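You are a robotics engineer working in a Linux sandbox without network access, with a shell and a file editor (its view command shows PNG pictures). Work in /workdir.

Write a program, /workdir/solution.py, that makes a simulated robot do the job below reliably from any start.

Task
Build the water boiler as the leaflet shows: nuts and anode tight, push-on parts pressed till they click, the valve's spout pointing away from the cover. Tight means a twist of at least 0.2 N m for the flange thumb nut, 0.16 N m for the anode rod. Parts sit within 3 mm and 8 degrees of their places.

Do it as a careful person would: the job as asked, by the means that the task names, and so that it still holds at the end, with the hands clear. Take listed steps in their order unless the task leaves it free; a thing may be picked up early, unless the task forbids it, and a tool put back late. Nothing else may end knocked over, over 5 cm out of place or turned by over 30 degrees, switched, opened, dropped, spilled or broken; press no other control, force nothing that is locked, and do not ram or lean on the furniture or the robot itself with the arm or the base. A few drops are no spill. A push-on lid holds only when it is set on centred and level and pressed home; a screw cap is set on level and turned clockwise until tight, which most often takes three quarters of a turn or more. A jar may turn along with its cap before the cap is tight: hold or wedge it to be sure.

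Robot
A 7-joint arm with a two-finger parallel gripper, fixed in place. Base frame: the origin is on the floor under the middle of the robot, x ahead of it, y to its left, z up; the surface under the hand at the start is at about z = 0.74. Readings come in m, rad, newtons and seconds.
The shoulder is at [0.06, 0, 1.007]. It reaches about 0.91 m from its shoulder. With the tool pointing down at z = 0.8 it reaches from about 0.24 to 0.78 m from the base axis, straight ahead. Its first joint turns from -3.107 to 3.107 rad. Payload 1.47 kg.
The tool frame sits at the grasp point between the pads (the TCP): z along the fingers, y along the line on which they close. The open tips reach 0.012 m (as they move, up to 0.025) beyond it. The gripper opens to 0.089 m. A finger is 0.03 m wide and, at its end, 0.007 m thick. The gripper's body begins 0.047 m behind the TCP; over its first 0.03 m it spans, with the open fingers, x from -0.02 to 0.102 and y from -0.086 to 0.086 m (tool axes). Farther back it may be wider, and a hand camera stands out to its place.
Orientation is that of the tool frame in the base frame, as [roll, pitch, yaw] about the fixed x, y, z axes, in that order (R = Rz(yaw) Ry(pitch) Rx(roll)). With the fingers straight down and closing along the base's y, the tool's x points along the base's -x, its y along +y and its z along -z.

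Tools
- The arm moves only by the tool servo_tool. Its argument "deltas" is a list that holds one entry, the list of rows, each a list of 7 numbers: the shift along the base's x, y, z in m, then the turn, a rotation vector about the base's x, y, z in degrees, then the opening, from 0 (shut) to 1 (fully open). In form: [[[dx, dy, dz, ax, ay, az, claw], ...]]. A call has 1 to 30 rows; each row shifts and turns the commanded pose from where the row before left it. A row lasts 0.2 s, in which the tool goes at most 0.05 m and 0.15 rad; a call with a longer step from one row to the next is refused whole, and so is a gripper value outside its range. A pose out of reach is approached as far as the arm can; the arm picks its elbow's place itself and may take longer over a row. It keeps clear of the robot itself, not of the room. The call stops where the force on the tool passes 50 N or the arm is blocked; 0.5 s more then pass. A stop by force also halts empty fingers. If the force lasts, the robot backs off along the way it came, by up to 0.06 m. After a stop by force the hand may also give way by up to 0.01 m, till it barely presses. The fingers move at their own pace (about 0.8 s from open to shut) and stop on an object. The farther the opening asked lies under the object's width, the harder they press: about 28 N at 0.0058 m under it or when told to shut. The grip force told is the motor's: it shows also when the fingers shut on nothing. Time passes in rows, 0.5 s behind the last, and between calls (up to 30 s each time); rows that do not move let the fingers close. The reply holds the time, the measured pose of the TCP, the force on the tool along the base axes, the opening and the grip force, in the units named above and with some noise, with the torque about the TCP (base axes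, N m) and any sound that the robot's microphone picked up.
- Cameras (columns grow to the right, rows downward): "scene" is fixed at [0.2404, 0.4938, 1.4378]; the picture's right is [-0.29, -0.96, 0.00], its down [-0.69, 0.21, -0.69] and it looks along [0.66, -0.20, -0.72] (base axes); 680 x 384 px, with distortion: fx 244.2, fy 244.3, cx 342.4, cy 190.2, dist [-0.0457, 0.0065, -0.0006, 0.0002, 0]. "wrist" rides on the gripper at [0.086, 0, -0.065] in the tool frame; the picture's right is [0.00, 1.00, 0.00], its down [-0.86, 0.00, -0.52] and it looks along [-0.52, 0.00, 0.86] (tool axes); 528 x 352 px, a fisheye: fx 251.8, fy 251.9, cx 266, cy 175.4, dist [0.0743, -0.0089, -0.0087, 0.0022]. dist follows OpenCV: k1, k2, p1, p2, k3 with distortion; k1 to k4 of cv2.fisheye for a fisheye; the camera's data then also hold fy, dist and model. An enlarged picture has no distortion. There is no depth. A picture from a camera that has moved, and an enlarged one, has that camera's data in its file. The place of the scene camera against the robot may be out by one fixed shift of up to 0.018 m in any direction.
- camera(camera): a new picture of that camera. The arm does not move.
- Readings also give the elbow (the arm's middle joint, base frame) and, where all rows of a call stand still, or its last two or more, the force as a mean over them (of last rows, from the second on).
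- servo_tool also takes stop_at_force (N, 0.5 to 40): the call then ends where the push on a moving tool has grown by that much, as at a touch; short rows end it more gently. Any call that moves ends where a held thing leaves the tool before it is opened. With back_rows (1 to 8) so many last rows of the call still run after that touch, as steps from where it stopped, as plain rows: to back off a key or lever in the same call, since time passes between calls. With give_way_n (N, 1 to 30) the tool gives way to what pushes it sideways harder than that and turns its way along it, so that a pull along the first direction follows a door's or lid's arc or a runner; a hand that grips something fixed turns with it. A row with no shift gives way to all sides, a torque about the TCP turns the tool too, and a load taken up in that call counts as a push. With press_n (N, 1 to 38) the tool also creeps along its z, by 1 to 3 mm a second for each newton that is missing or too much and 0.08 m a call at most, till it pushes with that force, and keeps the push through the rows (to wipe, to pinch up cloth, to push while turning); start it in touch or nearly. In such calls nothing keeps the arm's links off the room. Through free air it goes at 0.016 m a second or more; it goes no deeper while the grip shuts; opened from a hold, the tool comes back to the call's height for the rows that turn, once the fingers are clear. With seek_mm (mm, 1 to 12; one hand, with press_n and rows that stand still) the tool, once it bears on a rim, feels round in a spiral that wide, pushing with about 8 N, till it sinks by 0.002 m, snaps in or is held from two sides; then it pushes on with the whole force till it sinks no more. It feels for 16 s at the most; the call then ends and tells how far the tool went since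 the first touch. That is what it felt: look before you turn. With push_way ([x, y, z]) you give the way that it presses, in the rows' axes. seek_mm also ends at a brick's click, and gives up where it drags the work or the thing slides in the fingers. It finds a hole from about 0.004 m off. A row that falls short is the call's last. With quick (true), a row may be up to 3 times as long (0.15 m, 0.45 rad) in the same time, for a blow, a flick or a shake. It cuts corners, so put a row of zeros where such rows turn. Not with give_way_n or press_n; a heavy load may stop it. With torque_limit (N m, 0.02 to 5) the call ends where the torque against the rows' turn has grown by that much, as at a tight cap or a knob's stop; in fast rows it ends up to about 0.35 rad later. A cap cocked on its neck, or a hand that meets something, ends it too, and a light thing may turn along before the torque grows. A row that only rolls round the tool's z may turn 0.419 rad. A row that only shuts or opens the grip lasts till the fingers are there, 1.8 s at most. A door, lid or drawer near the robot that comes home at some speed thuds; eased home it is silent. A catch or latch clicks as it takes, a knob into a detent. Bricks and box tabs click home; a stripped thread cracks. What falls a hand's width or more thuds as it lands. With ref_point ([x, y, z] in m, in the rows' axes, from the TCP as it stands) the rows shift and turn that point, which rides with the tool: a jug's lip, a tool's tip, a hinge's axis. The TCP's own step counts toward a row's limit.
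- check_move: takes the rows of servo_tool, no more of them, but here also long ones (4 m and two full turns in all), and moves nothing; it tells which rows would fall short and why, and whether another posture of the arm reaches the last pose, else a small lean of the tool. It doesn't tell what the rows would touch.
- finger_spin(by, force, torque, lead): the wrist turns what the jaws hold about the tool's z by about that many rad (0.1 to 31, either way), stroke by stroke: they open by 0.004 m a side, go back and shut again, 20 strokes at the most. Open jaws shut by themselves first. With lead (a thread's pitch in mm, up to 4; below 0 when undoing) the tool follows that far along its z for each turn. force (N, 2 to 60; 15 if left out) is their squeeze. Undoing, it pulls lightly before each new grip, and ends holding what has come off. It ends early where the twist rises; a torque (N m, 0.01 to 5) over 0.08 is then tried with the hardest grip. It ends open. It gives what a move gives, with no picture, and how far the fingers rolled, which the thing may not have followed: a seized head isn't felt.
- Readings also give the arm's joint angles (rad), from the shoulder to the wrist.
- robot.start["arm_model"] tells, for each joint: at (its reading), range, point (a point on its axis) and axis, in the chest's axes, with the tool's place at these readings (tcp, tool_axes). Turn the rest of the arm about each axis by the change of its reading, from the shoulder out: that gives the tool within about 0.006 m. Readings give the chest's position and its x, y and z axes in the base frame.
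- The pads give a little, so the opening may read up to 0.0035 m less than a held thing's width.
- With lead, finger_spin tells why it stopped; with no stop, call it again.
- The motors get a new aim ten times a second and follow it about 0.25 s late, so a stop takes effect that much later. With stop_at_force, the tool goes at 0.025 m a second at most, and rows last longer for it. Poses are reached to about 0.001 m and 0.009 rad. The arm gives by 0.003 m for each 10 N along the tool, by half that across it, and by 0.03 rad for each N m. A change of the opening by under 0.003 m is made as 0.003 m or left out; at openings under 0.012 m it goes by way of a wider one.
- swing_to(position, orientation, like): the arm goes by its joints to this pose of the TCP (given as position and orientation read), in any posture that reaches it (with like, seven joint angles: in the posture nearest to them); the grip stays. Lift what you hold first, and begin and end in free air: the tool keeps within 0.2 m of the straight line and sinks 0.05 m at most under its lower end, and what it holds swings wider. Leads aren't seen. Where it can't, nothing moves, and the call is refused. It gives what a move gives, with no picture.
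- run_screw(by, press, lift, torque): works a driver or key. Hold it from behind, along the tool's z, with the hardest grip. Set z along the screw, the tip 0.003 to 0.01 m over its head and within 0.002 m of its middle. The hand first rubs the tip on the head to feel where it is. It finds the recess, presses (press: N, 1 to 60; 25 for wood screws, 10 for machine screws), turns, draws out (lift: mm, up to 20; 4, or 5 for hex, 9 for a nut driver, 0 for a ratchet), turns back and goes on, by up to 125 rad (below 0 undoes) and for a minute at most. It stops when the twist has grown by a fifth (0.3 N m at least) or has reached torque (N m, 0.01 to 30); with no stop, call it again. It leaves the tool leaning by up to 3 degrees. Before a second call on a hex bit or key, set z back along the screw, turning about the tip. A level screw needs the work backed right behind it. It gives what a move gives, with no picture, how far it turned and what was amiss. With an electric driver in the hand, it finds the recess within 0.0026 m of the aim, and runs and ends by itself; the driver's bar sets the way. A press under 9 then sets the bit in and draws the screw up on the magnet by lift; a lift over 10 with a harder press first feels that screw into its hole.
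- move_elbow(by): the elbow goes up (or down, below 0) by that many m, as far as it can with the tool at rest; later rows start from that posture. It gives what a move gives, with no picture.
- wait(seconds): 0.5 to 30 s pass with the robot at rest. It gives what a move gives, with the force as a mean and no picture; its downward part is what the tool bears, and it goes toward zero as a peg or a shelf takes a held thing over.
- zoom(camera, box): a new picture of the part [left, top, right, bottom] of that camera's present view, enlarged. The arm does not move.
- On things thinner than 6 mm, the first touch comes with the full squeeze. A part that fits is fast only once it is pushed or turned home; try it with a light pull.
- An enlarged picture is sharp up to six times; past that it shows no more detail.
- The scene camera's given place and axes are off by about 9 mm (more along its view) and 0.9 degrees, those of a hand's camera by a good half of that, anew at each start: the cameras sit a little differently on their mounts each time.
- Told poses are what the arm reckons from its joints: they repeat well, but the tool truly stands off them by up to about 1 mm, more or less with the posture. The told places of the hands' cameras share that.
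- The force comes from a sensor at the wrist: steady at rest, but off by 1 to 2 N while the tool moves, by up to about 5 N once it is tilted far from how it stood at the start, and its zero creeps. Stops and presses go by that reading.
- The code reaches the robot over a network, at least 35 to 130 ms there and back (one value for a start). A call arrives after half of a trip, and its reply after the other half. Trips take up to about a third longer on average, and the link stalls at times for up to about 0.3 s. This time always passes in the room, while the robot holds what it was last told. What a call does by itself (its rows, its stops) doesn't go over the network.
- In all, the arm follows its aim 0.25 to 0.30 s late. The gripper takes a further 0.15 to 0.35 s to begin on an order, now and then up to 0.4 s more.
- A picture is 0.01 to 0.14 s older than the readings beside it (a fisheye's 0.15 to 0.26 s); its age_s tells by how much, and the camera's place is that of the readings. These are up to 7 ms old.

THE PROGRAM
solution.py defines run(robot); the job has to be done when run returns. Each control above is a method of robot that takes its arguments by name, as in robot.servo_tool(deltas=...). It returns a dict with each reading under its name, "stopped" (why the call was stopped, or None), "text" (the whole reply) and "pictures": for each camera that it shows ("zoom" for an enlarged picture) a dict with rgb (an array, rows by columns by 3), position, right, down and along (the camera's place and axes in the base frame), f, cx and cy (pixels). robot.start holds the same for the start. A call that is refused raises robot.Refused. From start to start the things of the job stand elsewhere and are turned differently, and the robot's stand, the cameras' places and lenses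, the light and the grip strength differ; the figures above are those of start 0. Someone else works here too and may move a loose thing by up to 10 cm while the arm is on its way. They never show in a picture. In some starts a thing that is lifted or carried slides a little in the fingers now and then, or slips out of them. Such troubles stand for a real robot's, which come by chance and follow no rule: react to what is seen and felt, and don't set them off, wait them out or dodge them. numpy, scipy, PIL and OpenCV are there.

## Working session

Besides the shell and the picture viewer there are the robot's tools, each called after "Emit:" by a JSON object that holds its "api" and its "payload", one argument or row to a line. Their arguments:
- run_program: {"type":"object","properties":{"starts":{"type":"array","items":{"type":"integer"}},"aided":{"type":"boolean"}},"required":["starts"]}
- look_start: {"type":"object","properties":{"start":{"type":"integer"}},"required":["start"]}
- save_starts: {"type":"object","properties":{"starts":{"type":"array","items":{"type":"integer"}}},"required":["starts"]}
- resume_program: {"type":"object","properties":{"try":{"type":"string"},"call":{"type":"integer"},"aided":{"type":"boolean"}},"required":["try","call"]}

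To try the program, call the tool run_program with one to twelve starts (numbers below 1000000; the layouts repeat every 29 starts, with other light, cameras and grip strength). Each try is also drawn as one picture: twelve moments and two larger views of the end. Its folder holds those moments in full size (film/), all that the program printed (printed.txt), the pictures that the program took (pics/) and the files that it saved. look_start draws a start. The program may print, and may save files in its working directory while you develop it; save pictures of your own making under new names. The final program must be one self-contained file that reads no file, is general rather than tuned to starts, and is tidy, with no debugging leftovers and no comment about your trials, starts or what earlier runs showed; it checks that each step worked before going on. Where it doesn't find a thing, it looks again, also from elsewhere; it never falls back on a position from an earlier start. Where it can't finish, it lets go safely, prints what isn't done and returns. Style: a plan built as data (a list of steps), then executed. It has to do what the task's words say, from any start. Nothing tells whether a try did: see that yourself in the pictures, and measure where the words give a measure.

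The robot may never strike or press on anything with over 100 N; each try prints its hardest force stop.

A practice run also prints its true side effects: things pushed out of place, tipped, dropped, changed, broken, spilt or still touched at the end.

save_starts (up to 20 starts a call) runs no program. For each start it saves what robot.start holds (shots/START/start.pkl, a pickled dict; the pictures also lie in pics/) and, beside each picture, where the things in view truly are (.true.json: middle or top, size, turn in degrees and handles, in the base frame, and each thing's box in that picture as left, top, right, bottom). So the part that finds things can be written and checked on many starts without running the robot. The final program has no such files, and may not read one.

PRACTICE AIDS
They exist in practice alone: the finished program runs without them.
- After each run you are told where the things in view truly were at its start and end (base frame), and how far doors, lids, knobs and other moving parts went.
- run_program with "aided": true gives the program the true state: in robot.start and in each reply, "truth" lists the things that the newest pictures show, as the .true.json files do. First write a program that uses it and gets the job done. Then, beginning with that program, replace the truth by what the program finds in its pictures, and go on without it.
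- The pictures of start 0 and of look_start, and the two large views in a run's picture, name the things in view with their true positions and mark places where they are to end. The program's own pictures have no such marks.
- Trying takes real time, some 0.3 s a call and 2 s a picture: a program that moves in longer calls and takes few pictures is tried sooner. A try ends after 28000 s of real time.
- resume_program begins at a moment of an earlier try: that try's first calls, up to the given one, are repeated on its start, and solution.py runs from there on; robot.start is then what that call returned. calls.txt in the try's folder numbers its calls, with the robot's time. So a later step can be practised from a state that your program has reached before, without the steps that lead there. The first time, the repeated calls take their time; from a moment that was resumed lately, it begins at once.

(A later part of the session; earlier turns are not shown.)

```bash
cd /workdir && cat src/60_find.py src/65_scene.py
```

```text
# ---------------------------------------------------------------- finding things

CELL, GRID_CORNER, GRID = 2 * MM, np.array([-0.6, -1.1]), np.array([950, 1150])


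def cell_of(points):
    return np.clip(np.rint((points[..., :2] - GRID_CORNER) / CELL), 0, GRID - 1).astype(int)


def place_of(cells):
    return GRID_CORNER + CELL * np.asarray(cells)


def cells_inside(corners):
    return cv2.fillConvexPoly(np.zeros(GRID, np.uint8), np.int32(np.rint((corners - GRID_CORNER) / CELL))[:, ::-1].copy(), 1)


def distance_to_zero(cells):
    return cv2.distanceTransform(np.uint8(cells), cv2.DIST_L2, 5) * CELL


class TopView:
    """The table as seen from straight above, put together from several pictures."""

    def __init__(self, pictures):
        self.pictures = pictures
        self.unexplained = [np.full(p.likeness["table"].shape, 255, np.uint8) for p in pictures]
        for picture, mask in zip(pictures, self.unexplained):
            self.blank(picture, mask, hand_at(picture.width).shape, picture.tool)

    @staticmethod
    def blank(picture, mask, shape, pose):
        for skin in shape.skins:
            points = apply(pose, skin)
            points = points[(points - picture.eye) @ picture.camera[:3, 2] > 0.02]
            if len(points):
                cv2.fillConvexPoly(mask, cv2.convexHull(np.int32(np.rint(picture.project(points) / 2))), 0)

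    def explain(self, shape, pose):
        """Leaves the pixels of a known thing out of all later searches."""
        for picture, mask in zip(self.pictures, self.unexplained):
            self.blank(picture, mask, shape, pose)

    def layer(self, colour, z):
        """How like a colour the level plane at height z looks, by cells along x and y."""
        sums = np.zeros((*GRID, 2), np.float32)
        for picture, mask in zip(self.pictures, self.unexplained):
            rows, columns = picture.rgb.shape[:2]
            corners = picture.on_plane([(0, 0), (columns, 0), (0, rows), (columns, rows)], z)[:, :2]
            cells = cell_of(corners)
            low, size = cells.min(0), np.ptp(cells, axis=0)
            if size.min() > 0:
                plane = np.column_stack([(0, CELL, 0), (CELL, 0, 0), np.r_[place_of(low), z] - picture.eye])
                lens = np.array([[picture.f, 0, picture.centre[0]], [0, picture.f, picture.centre[1]], [0, 0, 2]])
                sums[low[0]:low[0] + size[0], low[1]:low[1] + size[1]] += cv2.warpPerspective(
                    np.dstack([picture.likeness[colour] & mask, mask]), lens @ picture.camera[:3, :3].T @ plane,
                    (int(size[1]), int(size[0])), flags=cv2.INTER_LINEAR | cv2.WARP_INVERSE_MAP)
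        return sums[..., 0] / np.maximum(sums[..., 1], 255)

    def guesses(self, thing, rest, floor, area, count):
        """The likeliest poses in the area of a thing that lies in some way at height floor, each with its score."""
        patches, anchor, yaws = pattern(thing.shape, rest)
        size = thing.shape.reach / CELL
        stride = max(1, int(size / 20))
        layers = [self.layer(patch.colour, floor + patch.height) for patch in patches]
        likely = (cv2.blur(layers[0], (2 * stride + 1,) * 2) * area)[::stride, ::stride]
        cells = np.argwhere(likely > 0.2)
        cells = cells[np.argsort(-likely[tuple(cells.T)])[:30000]] * stride
        index = cells @ [GRID[1], 1]

        def score(index, yaw, every):
            product = 1.0
            for layer, patch in zip(layers, patches):
                steps = np.rint(patch.probes[::every] @ turn(z=yaw)[:2, :2].T / CELL).astype(int) @ [GRID[1], 1]
                shown = layer.take(index[:, None] + steps, mode="clip") @ patch.signs[::every] * every
                product = product * np.maximum(0.95 * shown + 0.05, 0.02) ** patch.weight
            return product

        scores = np.zeros((len(cells), len(yaws)))
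        for k, yaw in enumerate(yaws):
            best = np.argsort(-score(index, yaw, 6))[:10000 // len(yaws)]
            scores[best, k] = score(index[best], yaw, 1)
        if thing.kind == "leaflet":
            scores *= np.abs(wrap(yaws - heading(place_of(cells).T)[:, None])) < 40 * DEG
        found = []
        while len(found) < count and scores.size and scores.max() > 0.12:
            best, k = np.unravel_index(scores.argmax(), scores.shape)
            found.append((scores[best, k], standing_at(*place_of(cells[best]), floor, yaws[k]) @ anchor))
            near = norm(cells - cells[best]) < max(0.6 * size, 8)
            scores[np.ix_(near, np.abs(wrap(yaws - yaws[k])) < 2)] = 0
        return found


@dataclass
class Patch:
    """An area of one colour. Probes with a sign below zero lie just outside it, where the colour should end."""
    colour: str
    height: float
    probes: np.ndarray
    signs: np.ndarray
    weight: float


@functools.lru_cache(maxsize=None)
def pattern(shape, rest):
    """A lying thing from above: its patches, its pose at them, and the turns that are worth trying."""
    pose = resting(shape, rest)
    axis, step = np.linspace(*(1.15 * shape.reach + 10 * MM) * np.array([-1, 1]), 121, retstep=True)
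    flat = np.stack(np.meshgrid(axis, axis, indexing="ij"), -1).reshape(-1, 2)
    heights, which = shape.from_above(pose, flat)
    colours = np.array([s.colour for s in shape.solids] + [""])[which]
    bands = np.rint((heights - np.median(heights[which >= 0])) / 0.04)

    def depth(mask):
        return ndimage.distance_transform_edt(mask.reshape(121, 121)).ravel() * step

    def telling(mask):
        return np.sqrt(mask.sum()) * (0.1 if colours[mask][0] == "wood" else 1)

    masks = [(colours == c) & (bands == b) for c, b in sorted(set(zip(colours, bands))) if c]
    masks = [mask for mask in masks if mask.sum() * step ** 2 > 30 * MM ** 2 and heights[mask].mean() < 0.14]
    masks.sort(key=telling, reverse=True)
    deepest = flat[depth(masks[0]) > 0.8 * depth(masks[0]).max()]
    centre = deepest[norm(deepest - deepest.mean(0)).argmin()]
    chance, patches = np.random.default_rng(0), []
    for mask in masks:
        colour, weight = colours[mask][0], telling(mask) / sum(map(telling, masks))
        round_it = (depth(~mask) > 2 * MM) & (depth(~mask) < 6 * MM + 0.1 * shape.reach) & (colours != colour) & (colour != "table")
        probes = np.vstack([chance.choice(flat[m], 60) for m in (mask, round_it) if m.any()]) - centre
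        patches.append(Patch(colour, heights[mask].mean(), probes, np.repeat([1, -0.8], 60)[:len(probes)] / 60, weight))
    turned = rest[0] % 180 or shape is SHAPES["valve"] or any(isinstance(s, Block) for s in shape.solids)
    yaws = np.linspace(0, 2 * np.pi, int(np.clip(shape.reach / MM, 20, 72)) if turned else 1, endpoint=False)
    return patches, shift(*-centre) @ pose, yaws


def table_tint(pictures):
    """The yellowness and redness of the commonest warm colour in the pictures."""
    tones = np.concatenate([p.tones[::4, ::4, 1:].reshape(-1, 2) for p in pictures])
    counts, bins, _ = np.histogram2d(*tones.T, 100, [[-0.2, 0.8]] * 2, weights=np.clip(tones.sum(1), 0, 1) ** 3)
    peak = np.unravel_index(ndimage.gaussian_filter(counts, 1.5).argmax(), counts.shape)
    return np.float32([0, *(bins[list(peak)] + 0.005)])


def table_outline(view):
    """The corners of the table top."""
    bare = np.uint8(cv2.blur(view.layer("table", TABLE_Z), (5, 5)) > 0.6)
    bare = cv2.morphologyEx(bare, cv2.MORPH_OPEN, np.ones((15, 15), np.uint8))
    _, labels, stats, _ = cv2.connectedComponentsWithStats(cv2.dilate(bare, np.ones((31, 31), np.uint8)))
    if len(stats) < 2:
        raise Trouble("the table was not seen")
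    cells = np.argwhere((labels == 1 + stats[1:, cv2.CC_STAT_AREA].argmax()) & (bare > 0))
    return place_of(cv2.boxPoints(cv2.minAreaRect(np.int32(cells))))


def lying_frame(pose):
    """Level axes, with x along the heading of the pose's axis."""
    return turn(z=heading(pose[:3, 2]))


def measure(pictures, thing, pose, others, slack):
    """Fits a thing at rest, which may be slack mm from the pose; returns its pose and how sure that is."""
    shape = thing.shape
    skin = apply(pose, shape.skin[::len(shape.skin) // 60 + 1])
    others = [(s, p) for s, p in others if norm(apply(p, s.middle) - skin.mean(0)) < s.reach + shape.reach + 0.12]
    shown = sorted(((p.sees(skin, others).mean(), k) for k, p in enumerate(pictures)), reverse=True)
    pictures = [pictures[k] for share, k in shown[:3] if share > max(0.15, 0.6 * shown[0][0])]
    if not pictures:
        return pose, 0.0
    lies, swing = abs(pose[2, 2]) < 0.95, min(slack * MM / shape.reach / DEG, 12)
    roll = 12 if lies and thing.kind == "valve" else 0
    rise = 3 if thing.kind == "element" else 1.5 if lies and thing.kind in ("anode", "thermostat") else 0.7
    pose, share = fit_shape(pictures, shape, pose, (slack, slack, rise, roll, 3 * lies, swing), lying_frame(pose), others)
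    return pose, share * np.sqrt(min(1, colour_match(pictures, shape, pose, others) / 0.6))


# ---------------------------------------------------------------- what is where

STOCK = {"tank": 1, "leaflet": 1, "cover": 1, "element": 1, "rack": 1, "stand": 1, "thermostat": 1, "blue collar": 1,
         "red collar": 1, "anode cap": 1, "anode": 1, "valve": 1, "gasket": 1, "knob": 1, "pipe cap": 1, "lamp": 1,
         "bush": 4, "nut": 4}
PARTS = set(STOCK) - {"tank", "leaflet", "rack", "stand"}
PEGS = {"anode", "thermostat", "lamp"}
SURE, FAIR = 0.7, 0.48


def is_toppled(kind, pose):
    return kind not in PEGS | {"valve"} and tilt(pose) > 20 * DEG


@dataclass(eq=False)
class Thing:
    """Something on the table. While its trust is zero it is lost, and its pose is where it was last seen."""
    kind: str
    shape: Shape
    pose: np.ndarray = None
    trust: float = 0.0
    misses: list = field(default_factory=list)   # tool poses at which taking it has failed

    @property
    def middle(self):
        return apply(self.pose, self.shape.middle)

    @property
    def skin(self):
        return apply(self.pose, self.shape.skin)


@functools.lru_cache(maxsize=100)
def top_of(shape, pose_numbers):
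    """The cells under a posed shape, and its heights there."""
    pose = np.reshape(pose_numbers, (4, 4))
    cells = cell_of(apply(pose, shape.skin))
    window = tuple(slice(low, high + 1) for low, high in zip(cells.min(0), cells.max(0)))
    cells = np.moveaxis(np.mgrid[window], 0, -1)
    return window, shape.from_above(pose, place_of(cells.reshape(-1, 2)))[0].reshape(cells.shape[:2])


class Relief:
    """The heights of all that the hand has to keep clear of, cell by cell."""

    def __init__(self, ground, solids):
        self.heights, self.widened = ground.copy(), {}
        for shape, pose in solids:
            window, heights = top_of(shape, tuple(pose.flat))
            self.heights[window] = np.maximum(self.heights[window], np.rint(heights / MM))

    def room(self, points, margin):
        """How high each point is over all that lies within margin mm of it sideways."""
        if margin not in self.widened:
            size = 2 * round(margin * MM / CELL) + 1
            self.widened[margin] = cv2.dilate(self.heights, cv2.getStructuringElement(cv2.MORPH_ELLIPSE, (size, size)))
        cells = cell_of(points)
        return points[..., 2] - self.widened[margin][cells[..., 0], cells[..., 1]] * MM

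    def crowding(self, tool, opening):
        """A cost that is 0 where the hand has ample room and grows to infinity where it would touch."""
        hand, cost = hand_at(opening), 0.0
        for points, gap, margins in ((hand.fingers, 1.8 * MM, (8, 6, 4, 2)), (hand.rest, 5 * MM, (16, 10, 6, 4))):
            points = apply(tool, points)
            cost += next((c for c, m in zip((0, 0.3, 0.8, 2), margins) if self.room(points, m).min() > gap), np.inf)
        return cost

    def hides(self, point, eye):
        way = eye - point
        return self.room(point + np.outer(np.arange(0.02, norm(way), 0.005), unit(way)), 2).min() < 0


class Scene:
    """The table and the things on it."""

    def __init__(self, shoulder):
        self.shoulder = shoulder
        self.things = [Thing(kind, SHAPES[kind]) for kind, count in STOCK.items() for _ in range(count)]
        self.tank = self.things[0]
        self.inland, self.area, self.ground = None, np.ones(GRID, bool), np.full(GRID, TABLE_Z / MM + 280, np.int16)

    def set_table(self, corners):
        """Takes all that lies beyond the table's far sides as wall, and the robot's column as a post."""
        table = cells_inside(corners)
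        self.inland, self.area = distance_to_zero(table), distance_to_zero(1 - table) < 0.03
        sides = np.roll(corners, -1, axis=0) - corners
        front = np.abs(((self.shoulder[:2] - corners) * unit(sides)[:, ::-1] * [1, -1]).sum(1)).argmin()
        opened = np.roll(corners, -front, axis=0)
        opened[:2] += unit(opened[1] - opened[2])
        self.ground = np.where(cells_inside(opened), TABLE_Z / MM, 1500).astype(np.int16)
        cv2.circle(self.ground, tuple(map(int, cell_of(self.shoulder)[::-1])), round(0.085 / CELL), 1150, -1)

    def of_kind(self, kind):
        return [thing for thing in self.things if thing.kind == kind]

    def solids(self, *but, lost=False):
        return [(t.shape, t.pose) for t in self.things if t.pose is not None and t not in but and (t.trust or lost)]

    def relief(self, *but):
        return Relief(self.ground, self.solids(*but, lost=True))

    def floors(self, high):
        """The levels that a thing may lie on, each with its area."""
        found = [(TABLE_Z, self.area)]
        if high:
            heights = Relief(self.ground, [(self.tank.shape, self.tank.pose)]).heights
            levels, counts = np.unique(heights[heights > self.ground], return_counts=True)
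            found += [(z * MM, distance_to_zero(heights != z) < 0.015) for z in levels[counts * CELL ** 2 > 0.005]]
        return found

    def is_taken(self, thing, pose):
        """Whether a known thing fills much of the space that this thing would need."""
        core = apply(pose, thing.shape.middle + 0.8 * (thing.shape.skin[::3] - thing.shape.middle))
        return any((other.shape.distance(other.pose, core) < -MM).mean() > 0.25
                   for other in self.things if other.trust and {thing.kind, other.kind} != {"element", "stand"})

    def offers(self, view, floors, thing, count):
        """Poses at which the pictures show a lost thing, each with its trust, the likeliest first."""
        guesses = [guess for rest in RESTS[thing.kind] for floor, area in floors
                   for guess in view.guesses(thing, rest, floor, area, count)]
        slack, best = 3 + min(thing.shape.reach / MM / 20, 7), max([0] + [score for score, _ in guesses])
        fits = [measure(view.pictures, thing, pose, self.solids(), slack) for score, pose in guesses if score > 0.45 * best]
        return sorted(fits, key=lambda fit: 0.2 * is_toppled(thing.kind, fit[0]) - fit[1])

    def search(self, pictures, high=False):
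        """Looks for the lost things in pictures taken from above; the surest finds are booked first."""
        view, floors, offers = TopView(pictures), self.floors(high), {}
        for shape, pose in self.solids():
            view.explain(shape, pose)
        for choosy, kind in itertools.product((True, False), STOCK):
            lost = [thing for thing in self.of_kind(kind) if not thing.trust]
            key = kind, len(self.solids())
            if lost and key not in offers:
                offers[key] = self.offers(view, floors if kind in PARTS else floors[:1], lost[0], len(lost) + 2)
            for pose, trust in offers.get(key, []):
                doubtful = SHAPES[kind].reach < 0.08 and (trust < SURE or is_toppled(kind, pose))
                misled = sum(norm(miss[:2, 3] - pose[:2, 3]) < 0.03 for thing in lost for miss in thing.misses) > 1
                if lost and trust > (SURE if misled else FAIR) and not (choosy and doubtful) and not self.is_taken(lost[0], pose):
                    lost.sort(key=lambda t: 1 if t.pose is None else norm(t.pose[:3, 3] - pose[:3, 3]))
                    thing = lost.pop(0)
                    thing.pose, thing.trust = pose, trust
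                    view.explain(thing.shape, pose)

    def refresh(self, picture):
        """Checks the things in a picture from above, and looks for those that have gone."""
        gone = []
        for thing in self.things:
            if thing.trust and picture.sees(thing.skin[::7], self.solids(thing)).mean() > 0.75:
                pose, trust = measure([picture], thing, thing.pose, self.solids(thing), 3)
                if trust < max(0.4, 0.7 * thing.trust):
                    gone.append(thing)
                elif thing.shape.reach < 0.1 or norm(pose[:3, 3] - thing.pose[:3, 3]) > 5 * MM:
                    thing.pose = pose
        for thing in gone:
            thing.trust = 0.0
        self.search([picture])

    def free_spots(self, thing):
        """Places on the table that are easy to reach and have room all round, the best first."""
        rise = self.relief(thing).heights * MM - TABLE_Z
        room = np.minimum.reduce([distance_to_zero(rise < 0.003), distance_to_zero(rise < 0.05) - 0.035, self.inland - 0.03])
        cells = np.argwhere(room[::10, ::10] > 0.7 * thing.shape.reach + 0.005) * 10
        places = place_of(cells)
        cost = (np.maximum(thing.shape.reach + 0.05 - room[tuple(cells.T)], 0) * 10 + norm(places - thing.middle[:2])
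                + np.maximum(np.abs(norm(places - self.shoulder[:2]) - 0.5) - 0.08, 0) * 6)
        spots = []
        for place in places[np.argsort(cost)[:700]]:
            if all(norm(place - spot) > 0.1 for spot in spots):
                spots.append(place)
        return spots[:8]
```

```bash
cd /workdir && cat src/70_plan.py src/75_pilot.py
```

```text
# ---------------------------------------------------------------- the plan

@dataclass(frozen=True)
class Step:
    """A part and its place on the tank. Heights are those of the part's foot over the tank's, in mm."""
    part: str
    place: tuple
    entry: float      # where the part first meets what takes it
    captive: float    # from where on it cannot fall off any more
    loose: float      # how far it slides without being fastened
    home: float       # where it ends
    fastening: str = "lay"
    torque: float = 0.0   # N m
    pitch: float = 0.0    # mm
    turns: int = 24       # how many turns about its axis are as good as each other

    def pose(self, height, yaw=0.0):
        return at(*self.place, height) @ turn(z=yaw)

    def has_entered(self, height):
        return height < self.loose + min(5, (self.entry - self.loose) / 2)


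PLAN = [
    Step("gasket", FLANGE, 106, 103, 100, 100),
    Step("element", FLANGE, 113, 66, 43, 43, turns=4),
    *[Step("bush", stud, 144, 137, 116, 116) for stud in STUDS],
    *[Step("nut", stud, 144, 139, 135, 128, "screw", torque=0.3, pitch=1.25) for stud in STUDS],
    Step("anode", ANODE_BOSS, 107, 75, 44, 33.5, "screw", torque=0.25, pitch=1.75),
    Step("thermostat", FLANGE, 137.5, 90, 54.5, 53.5, "click"),
    Step("anode cap", ANODE_BOSS, 122.5, 112, 101, 100, "click"),
    Step("cover", FLANGE, 191, 108, 101, 100, "click", turns=4),
    Step("lamp", LAMP_HOLDER, 110, 105, 101, 100.5, "click"),
    Step("knob", FLANGE, 191, 185, 181, 180, "click"),
    Step("blue collar", COLD_PIPE, 134, 127, 100, 100),
    Step("red collar", HOT_PIPE, 134, 127, 100, 100),
    Step("pipe cap", HOT_PIPE, 134, 126, 116.5, 115.5, "click"),
    Step("valve", COLD_PIPE, 134, 124, 119, 114, "click", turns=1),
]
HOVER = 22   # mm over the entry, where a part and its place are measured

# The solids that a part is held by, if not its first one.
HANDLES = {"element": [2], "anode": [1], "thermostat": [1], "cover": [1], "lamp": [1], "valve": [0, 1]}
# Height and opening at which the finger tips press on parts that have something standing in their middle.
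PRESS_SPOTS = {"thermostat": (0.105, 0.015), "cover": (0.078, 0.02)}
EITHER_WAY_UP = {"gasket", "bush", "blue collar", "red collar"}


# ---------------------------------------------------------------- choosing a grasp

APPROACH, RELEASE_GAP = 0.06, 0.009
PAD_SPOTS = np.array(list(itertools.product((0, 4, -4, 8, -8, 11, -11, 14, -14), (*np.arange(-10.5, 8), 9, 11, 14)))) * MM


@dataclass
class Grasp:
    cost: float
    grip: np.ndarray     # the part's pose in the tool frame
    target: np.ndarray   # where the part is let go
    width: float
    opening: float


def pinches(kind, pose):
    """The ways to pinch a part: the line of closing, the width, and points that the pads may bear on, 1 mm apart."""
    shape, axis = SHAPES[kind], pose[:3, 2]
    across = unit(np.cross(UP, axis)) if abs(axis[2]) < 0.99 else pose[:3, 0]
    ring = np.array([np.cos(a) * across + np.sin(a) * np.cross(axis, across) for a in np.arange(36) * 10 * DEG])
    for solid in (shape.solids[k] for k in HANDLES.get(kind, [0])):
        line = apply(pose, np.outer(np.arange(solid.low + MM / 2, solid.high, MM), UP))
        yield from ((way, 2 * solid.radius, line) for way in ring if abs(way[2]) < 0.51)
        for low, high in {(solid.low, solid.high), (0.0, 2 * shape.middle[2])}:
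            if abs(axis[2]) < 0.3 and high - low < 0.07:
                radius = 0.9 * (solid.radius if low else min(s.radius for s in shape.solids[:2]))
                for skew in (0, 10, -10, 20, -20) if kind == "lamp" and not low else (0,):
                    way = apply(turn(z=skew * DEG), axis)
                    width = np.ptp(apply(pose, shape.skin) @ way) if skew else high - low
                    yield from ((side * way, width, apply(pose, (low + high) / 2 * UP) + radius * ring) for side in (-1, 1))


class GraspPlanner:
    """Finds a grasp with which the hand can both take a thing and let it go at one of the targets."""

    def __init__(self, arm, relief, thing, targets, slant=(-50, 60), headroom=APPROACH):
        """slant holds the least and most lean of the tool at a target, in degrees; below zero the camera is on
        the low side. headroom is the height from which the tool has to come straight down there."""
        self.arm, self.relief, self.thing, self.targets = arm, relief, thing, targets
        self.slant, self.headroom = np.array(slant) * DEG, max(headroom, APPROACH)
        self.strains = {}

    def strain(self, tool, headroom):
        """A cost for the arm's posture at a pose that it comes to from straight above."""
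        key = (headroom, *np.rint(tool[:3, 3] / 0.01), *np.rint(tool[:3, 1:3].ravel() * 20))
        if key not in self.strains:
            solve, self.strains[key] = self.arm.kinematics.solve, np.inf
            low = solve(tool)
            if low is not None and self.relief.room(self.arm.kinematics.forearm(low), 16).min(initial=1) > 0.01:
                high = solve(shift(z=headroom) @ tool)
                if high is not None and np.abs(high - low).max() < 1.2:
                    self.strains[key] = (1.5 * (solve(shift(z=max(TABLE_Z + 0.19 - tool[2, 3], 0)) @ tool) is None)
                                         + 0.05 * low[6] ** 2 + Kinematics.TWIST @ low ** 2
                                         + 2 * max(0.9 - low[3], low[3] - 2.7, abs(low[6]) - 2.6, -0.5 - low[5], 0))
        return self.strains[key]

    def cost_at(self, part, grip, opening, headroom=APPROACH):
        tool = part @ inverse(grip)
        cost = self.relief.crowding(tool, opening)
        if np.isfinite(cost):
            eye = apply(tool, self.arm.mount[:3, 3]) + 0.05 * UP
            cost += self.strain(tool, headroom) + self.relief.hides(apply(tool, 0.02 * UP), eye)
        return cost

    def best_target(self, grip, width):
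        """The lowest cost of letting go with a grip, and the target that has it."""
        costs = [self.cost_at(target, grip, width + RELEASE_GAP, self.headroom) + 0.002 * k for k, target in enumerate(self.targets)]
        return min(costs), self.targets[np.argmin(costs)]

    def attitudes(self):
        """The tool's turns that are worth trying, each with a first cost."""
        for closing, width, bearing in pinches(self.thing.kind, self.thing.pose):
            down = unit(closing * closing[2] - UP)
            for lean in np.r_[-60:61:10, -15:16:10] * DEG:
                tool = pose_of(bearing.mean(0), np.column_stack([np.cross(closing, down), closing, down])) @ turn(y=lean)
                there = self.targets[0] @ inverse(self.thing.pose) @ tool
                slant = np.arctan2(there[2, 0], -there[2, 2])
                if self.slant[0] - DEG < slant < self.slant[1] + DEG and abs(there[2, 1]) < 0.55:
                    endwise = abs(closing @ self.thing.pose[:3, 2])
                    missed = sum(norm(turn_between(miss, tool)) < 30 * DEG for miss in self.thing.misses)
                    cost = lean ** 2 + 2.5 * abs(slant) + 6 * closing[2] ** 2 + endwise * (31 - 30 * endwise) + 2 * missed
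                    if self.thing.kind == "valve" and tilt(self.thing.pose) < 20 * DEG:
                        cost += 2 * abs(closing @ self.thing.pose[:3, 0])   # the fingers keep well clear of the spout
                    yield cost, tool, width, bearing

    def grips(self, attitude, width, bearing):
        """Grips in one attitude, by where on the pads the part is held, each with a cost; the firmest first."""
        thing, tips = self.thing, np.vstack([hand_at(width).tips, hand_at(width + 0.008).tips])
        origins = np.c_[-PAD_SPOTS[:, 0], np.zeros(len(PAD_SPOTS)), PAD_SPOTS[:, 1] - tip_depth(width)]
        on_pad = apply(inverse(attitude), bearing) - origins[:, None]
        inset = np.minimum(15 * MM - np.abs(on_pad[..., 0]), tip_depth(width) - on_pad[..., 2])
        firmness = np.clip(inset / (4 * MM), 0, 1).sum(1)
        tips = apply(attitude, tips + origins[:, None])
        shut, wide = thing.shape.distance(thing.pose, tips).reshape(len(tips), 2, -1).min(2).T
        good = (firmness > 1.5) & (shut > -0.6 * MM) & (wide > 1.8 * MM)
        for move in (np.eye(4), self.targets[0] @ inverse(thing.pose)):
            good &= self.relief.room(apply(move, tips), 2).min(1) > 1.8 * MM
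        costs = 8 / np.clip(firmness, 0.1, 14) + (PAD_SPOTS[:, 0] / 0.014) ** 2 + 0.1 * np.abs(PAD_SPOTS[:, 1]) / 0.014
        good = [k for k in np.argsort(costs) if good[k]]
        columns = [[k for k in good if PAD_SPOTS[k, 0] == x] for x in set(PAD_SPOTS[good, 0])]
        for k in sorted((k for column in columns for k in column[:7:3]), key=costs.__getitem__):
            yield costs[k], inverse(attitude @ shift(*origins[k])) @ thing.pose

    def spares_part(self, grip, width, opening):
        """Whether the hand meets the part with nothing but its pads."""
        shape, shut, wide = self.thing.shape, hand_at(width), hand_at(opening)
        above = (grip @ inverse(self.thing.pose))[:3, 2]
        passing = np.vstack([wide.fingers[::3] + lift * above for lift in (0, 0.012, 0.025)])
        return (shape.distance(grip, shut.fingers).min() > -0.6 * MM and shape.distance(grip, passing).min() > 1.8 * MM
                and shape.distance(grip, np.vstack([shut.rest, wide.rest])).min() > 4 * MM)

    def best(self):
        best, found = None, 0
        for first_cost, attitude, width, bearing in sorted(self.attitudes(), key=lambda option: option[0]):
            if best and (first_cost + 0.6 > best.cost or found > 40):
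                break
            for grip_cost, grip in self.grips(attitude, width, bearing):
                taking, opening = min((self.cost_at(self.thing.pose, grip, width + gap) + extra, width + gap)
                                      for gap, extra in ((0.016, 0), (0.008, 0.6)))
                cost = first_cost + grip_cost + taking
                if cost >= (best.cost if best else np.inf) or not self.spares_part(grip, width, opening):
                    continue
                leaving, target = self.best_target(grip, width)
                if np.isfinite(leaving):
                    found += 1
                    if not best or cost + leaving < best.cost:
                        best = Grasp(cost + leaving, grip, target, width, opening)
                    break
        return best


# ---------------------------------------------------------------- moving about and looking

TILE_BOX, TILE_LEAN = [146, 0, 386, 240], 18.5 * DEG
SURVEY = [(0.38, (-50, -14, 22, 58, 94)), (0.6, (100, 75, 50, 25, 0, -25, -50)), (0.76, (-40, -14, 12, 38, 64, 90))]
CALIBRATION_VIEWS = [(-140, 0, 0.24), (-50, 0, 0.22), (0, 25, 0.27), (50, 0, 0.22), (140, 0, 0.24)]


class Pilot:
    """Takes the hand and what it holds from place to place, clear of the scene, and looks round."""

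    def __init__(self, robot):
        self.arm = Arm(robot)
        self.scene = Scene(self.arm.kinematics.shoulder)
        self.held = self.grip = self.span = None   # the part in the fingers, its pose in the tool frame, its width

    def on_table(self, radius, angle):
        return np.r_[self.scene.shoulder[:2], TABLE_Z] + radius * level(angle)

    def polar(self, point):
        way = point[:2] - self.scene.shoulder[:2]
        return norm(way), heading(way)

    def route(self, goal, joints, bulge, relief):
        """Poses on the way to the goal and their cost. A held part is kept low, so that it cannot fall far."""
        arm, hand = self.arm, hand_at(max(self.arm.width, self.arm.opening))
        cargo = apply(self.grip, self.held.shape.skin) if self.held else hand.tips
        body, stride = np.vstack([hand.fingers[::5], hand.rest, cargo]), 0.02 if self.held else 0.035
        rough = np.array([apply(arm.kinematics.forward(q)[0], body[::40]) for q in np.linspace(arm.joints, joints, 9)])
        shares = np.linspace(0, 1, 2 + int(norm(np.diff(rough, axis=0)).sum(0).max() / stride))
        poses, heights = [], []
        for share in shares:
            between = arm.joints + share * (joints - arm.joints)
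            pose = arm.kinematics.forward(between)[0] if share else arm.aim
            aside = bulge * np.sin(np.pi * share) * level(self.polar(pose[:3, 3])[1])
            poses.append(shift(*aside) @ pose)
            points = np.vstack([apply(pose, body), arm.kinematics.forearm(between)]) + aside
            lift = max((0.014 if self.held else 0.025) - relief.room(points, 20).min(), TABLE_Z + 0.045 - points[:, 2].min())
            heights.append(pose[2, 3] + (lift if self.held and 0 < share < 1 else max(lift, 0)))
        apart = np.abs(np.subtract.outer(*[np.arange(len(shares))] * 2))
        heights = (np.array(heights) - np.maximum(apart - 1, 0) * 1.2 * stride).max(1)
        poses = [shift(z=height - pose[2, 3]) @ pose for pose, height in zip(poses, heights)]
        wrists = np.array([apply(pose, WRIST) - self.scene.shoulder for pose in poses])
        excess = np.maximum(norm(wrists[:, :2]) - 0.076 - np.sqrt(np.maximum(0.646 ** 2 - wrists[:, 2] ** 2, 0)), 0)
        poses = [shift(*-over * level(heading(wrist))) @ pose for pose, wrist, over in zip(poses, wrists, excess)]
        return poses, heights.mean() + 0.3 * abs(bulge) + 5 * excess.max()

    def travel(self, goal):
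        """Goes straight up as far as needed, over what is in the way, and straight down to the goal."""
        arm, joints, relief = self.arm, self.arm.kinematics.solve(goal, 0), self.scene.relief(self.held)
        if joints is None:
            raise Trouble("a pose is out of reach")
        poses, cost = min((self.route(goal, joints, bulge, relief) for bulge in (0, -0.1, 0.1, -0.2)), key=lambda route: route[1])
        if cost > 1.45:
            raise Trouble("no free way was found")
        for leg in ([poses[0]], poses[1:], [goal]):
            if len(leg) > 1 or norm(leg[0] - arm.aim).max() > MM:
                self.glide(*leg, step=0.03 if self.held else 0.045, rest=0)

    def glide(self, *poses, **options):
        """A move through free air, which has to end at its goal with the held part still there."""
        arm = self.arm
        for _ in range(3):
            done = arm.move(*poses, **options)
            self.check_hold()
            if done:
                return
            if arm.stopped and "left the tool" not in arm.stopped:
                break
            poses = poses[np.argmin([norm(pose - arm.pose).sum() for pose in poses]):]
        raise Trouble(f"the arm did not get where it was going ({arm.stopped})")

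    def rise(self, height):
        self.glide(shift(z=height) @ self.arm.aim, step=0.015)

    def check_hold(self):
        arm, thing = self.arm, self.held
        if thing and arm.reply["finger_force"] < (0.8 if thing.kind == "gasket" else 6):
            thing.pose = standing_at(*apply(arm.pose @ self.grip, thing.shape.middle)[:2]) @ resting(thing.shape, RESTS[thing.kind][0])
            thing.trust, self.held = 0.0, None
            raise Trouble(f"the {thing.kind} is not in the fingers")

    def view_from_above(self, point, height=0.36, farthest=0.76, aside=(0, 0, 0)):
        """A picture of the table round a point, or None if the camera cannot get there."""
        arm, relief, (radius, angle) = self.arm, self.scene.relief(), self.polar(point)
        arm.opening = FULL_OPENING
        for outward, yaw in itertools.product((0, 0.07, -0.07, -0.15), (0, 60, -60, 120, -120)):
            eye = self.on_table(np.clip(radius, 0.3, farthest) + outward, angle) + height * UP + aside
            attitude = turn(*swing_onto(-UP, self.on_table(radius, angle) - eye)) @ hand_down(angle + yaw * DEG, TILE_LEAN)
            tool = shift(*eye) @ attitude @ shift(*-arm.mount[:3, 3])
            joints = arm.kinematics.solve(tool)
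            if joints is not None and joints[1] > -0.8 and relief.room(apply(tool, hand_at(FULL_OPENING).rest), 20).min() > 0.02:
                self.travel(tool)
                if np.abs(joints - arm.joints).max() > 0.2:
                    arm.swing(tool, joints)
                arm.rows([STILL])
                return arm.enlarge(TILE_BOX)
        return None

    def sweep(self, turned=0.0, **options):
        """Pictures of all of the table that is in reach."""
        points = [self.on_table(radius, angle * DEG + turned) for radius, angles in SURVEY for angle in angles]
        points = [p for p in points if self.scene.area[tuple(cell_of(ball(p, 0.1)).T)].any()]
        return [picture for picture in (self.view_from_above(p, 0.42, **options) for p in points) if picture]

    def calibrate(self, pictures):
        """Finds the tank roughly, looks at it from all sides and learns from that where the camera sits."""
        arm, scene, view = self.arm, self.scene, TopView(pictures)
        scene.set_table(table_outline(view))
        for thing in (scene.tank, *scene.of_kind("leaflet")):
            guesses = view.guesses(thing, UPRIGHT, TABLE_Z, scene.area, 3)
            fits = [fit_shape([max(pictures, key=lambda p: p.sees(apply(pose, thing.shape.skin[::9])).sum())],
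                              thing.shape, pose, (14, 14, 8, 0, 0, 4)) + (score,) for score, pose in guesses]
            if fits:
                thing.pose = max(fits, key=lambda fit: fit[1] * fit[2])[0]
                thing.pose[2, 3] = TABLE_Z
                view.explain(thing.shape, thing.pose)
        if scene.tank.pose is None:
            raise Trouble("the tank was not seen")
        centre, relief, views = apply(scene.tank.pose, 0.11 * UP), scene.relief(), []
        for yaw, lean, far in CALIBRATION_VIEWS:
            tool = shift(*centre) @ hand_down(self.polar(centre)[1] + yaw * DEG, lean * DEG) @ shift(*-apply(arm.mount, [0, -0.2 * far, far]))
            if arm.kinematics.solve(tool) is not None and relief.room(apply(tool, hand_at(FULL_OPENING).rest), 30).min() > 0.02:
                self.travel(tool)
                arm.rows([STILL])
                views.append(arm.enlarge([116, 0, 416, 300]))
        mount, pose, trust = fit_mount(views, scene.tank.shape, scene.tank.pose, arm.told_mount) if len(views) > 2 else (None, None, 0)
        if trust < 0.55:
            raise Trouble("the tank could not be measured")
        arm.mount, scene.tank.pose, scene.tank.trust = mount, pose, trust

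    def survey(self, turned=0.0):
        """Finds the table and all that stands on it."""
        pictures = self.sweep(turned, farthest=0.6)
        self.arm.tint = self.arm.tint + table_tint(pictures)
        for picture in pictures:
            picture.tint = np.float32(self.arm.tint)
        self.calibrate(pictures)
        for picture in pictures:
            picture.remount(self.arm.mount)
        self.scene.set_table(table_outline(TopView(pictures)))
        self.scene.search(pictures)
        (element,), (stand,) = self.scene.of_kind("element"), self.scene.of_kind("stand")
        if element.trust and not stand.trust:
            stand.pose = standing_at(*element.pose[:2, 3], yaw=heading(element.pose[:3, 0]))

    def locate(self, thing):
        """Looks at a thing from above; if it has gone, looks round about and then all over the table."""
        scene = self.scene
        if thing.pose is not None:
            if thing.trust < SURE or is_toppled(thing.kind, thing.pose):
                thing.trust = 0.0
            last = thing.middle
            ways = [level(self.polar(last)[1] + angle * DEG) for angle in (45, 135, 225, 315)]
            views = [(last, 0)] + [(last + 0.06 * way, 0.08 * way) for way in ways] + [(last + 0.22 * way, 0) for way in ways]
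            for point, aside in views:
                picture = self.view_from_above(point, aside=aside)
                if picture:
                    scene.refresh(picture)
                    if not thing.trust:
                        scene.search([picture], high=True)
                if thing.trust:
                    return
        scene.search(self.sweep(12 * DEG), high=True)
        if not thing.trust:
            raise Trouble(f"the {thing.kind} was not found")
```

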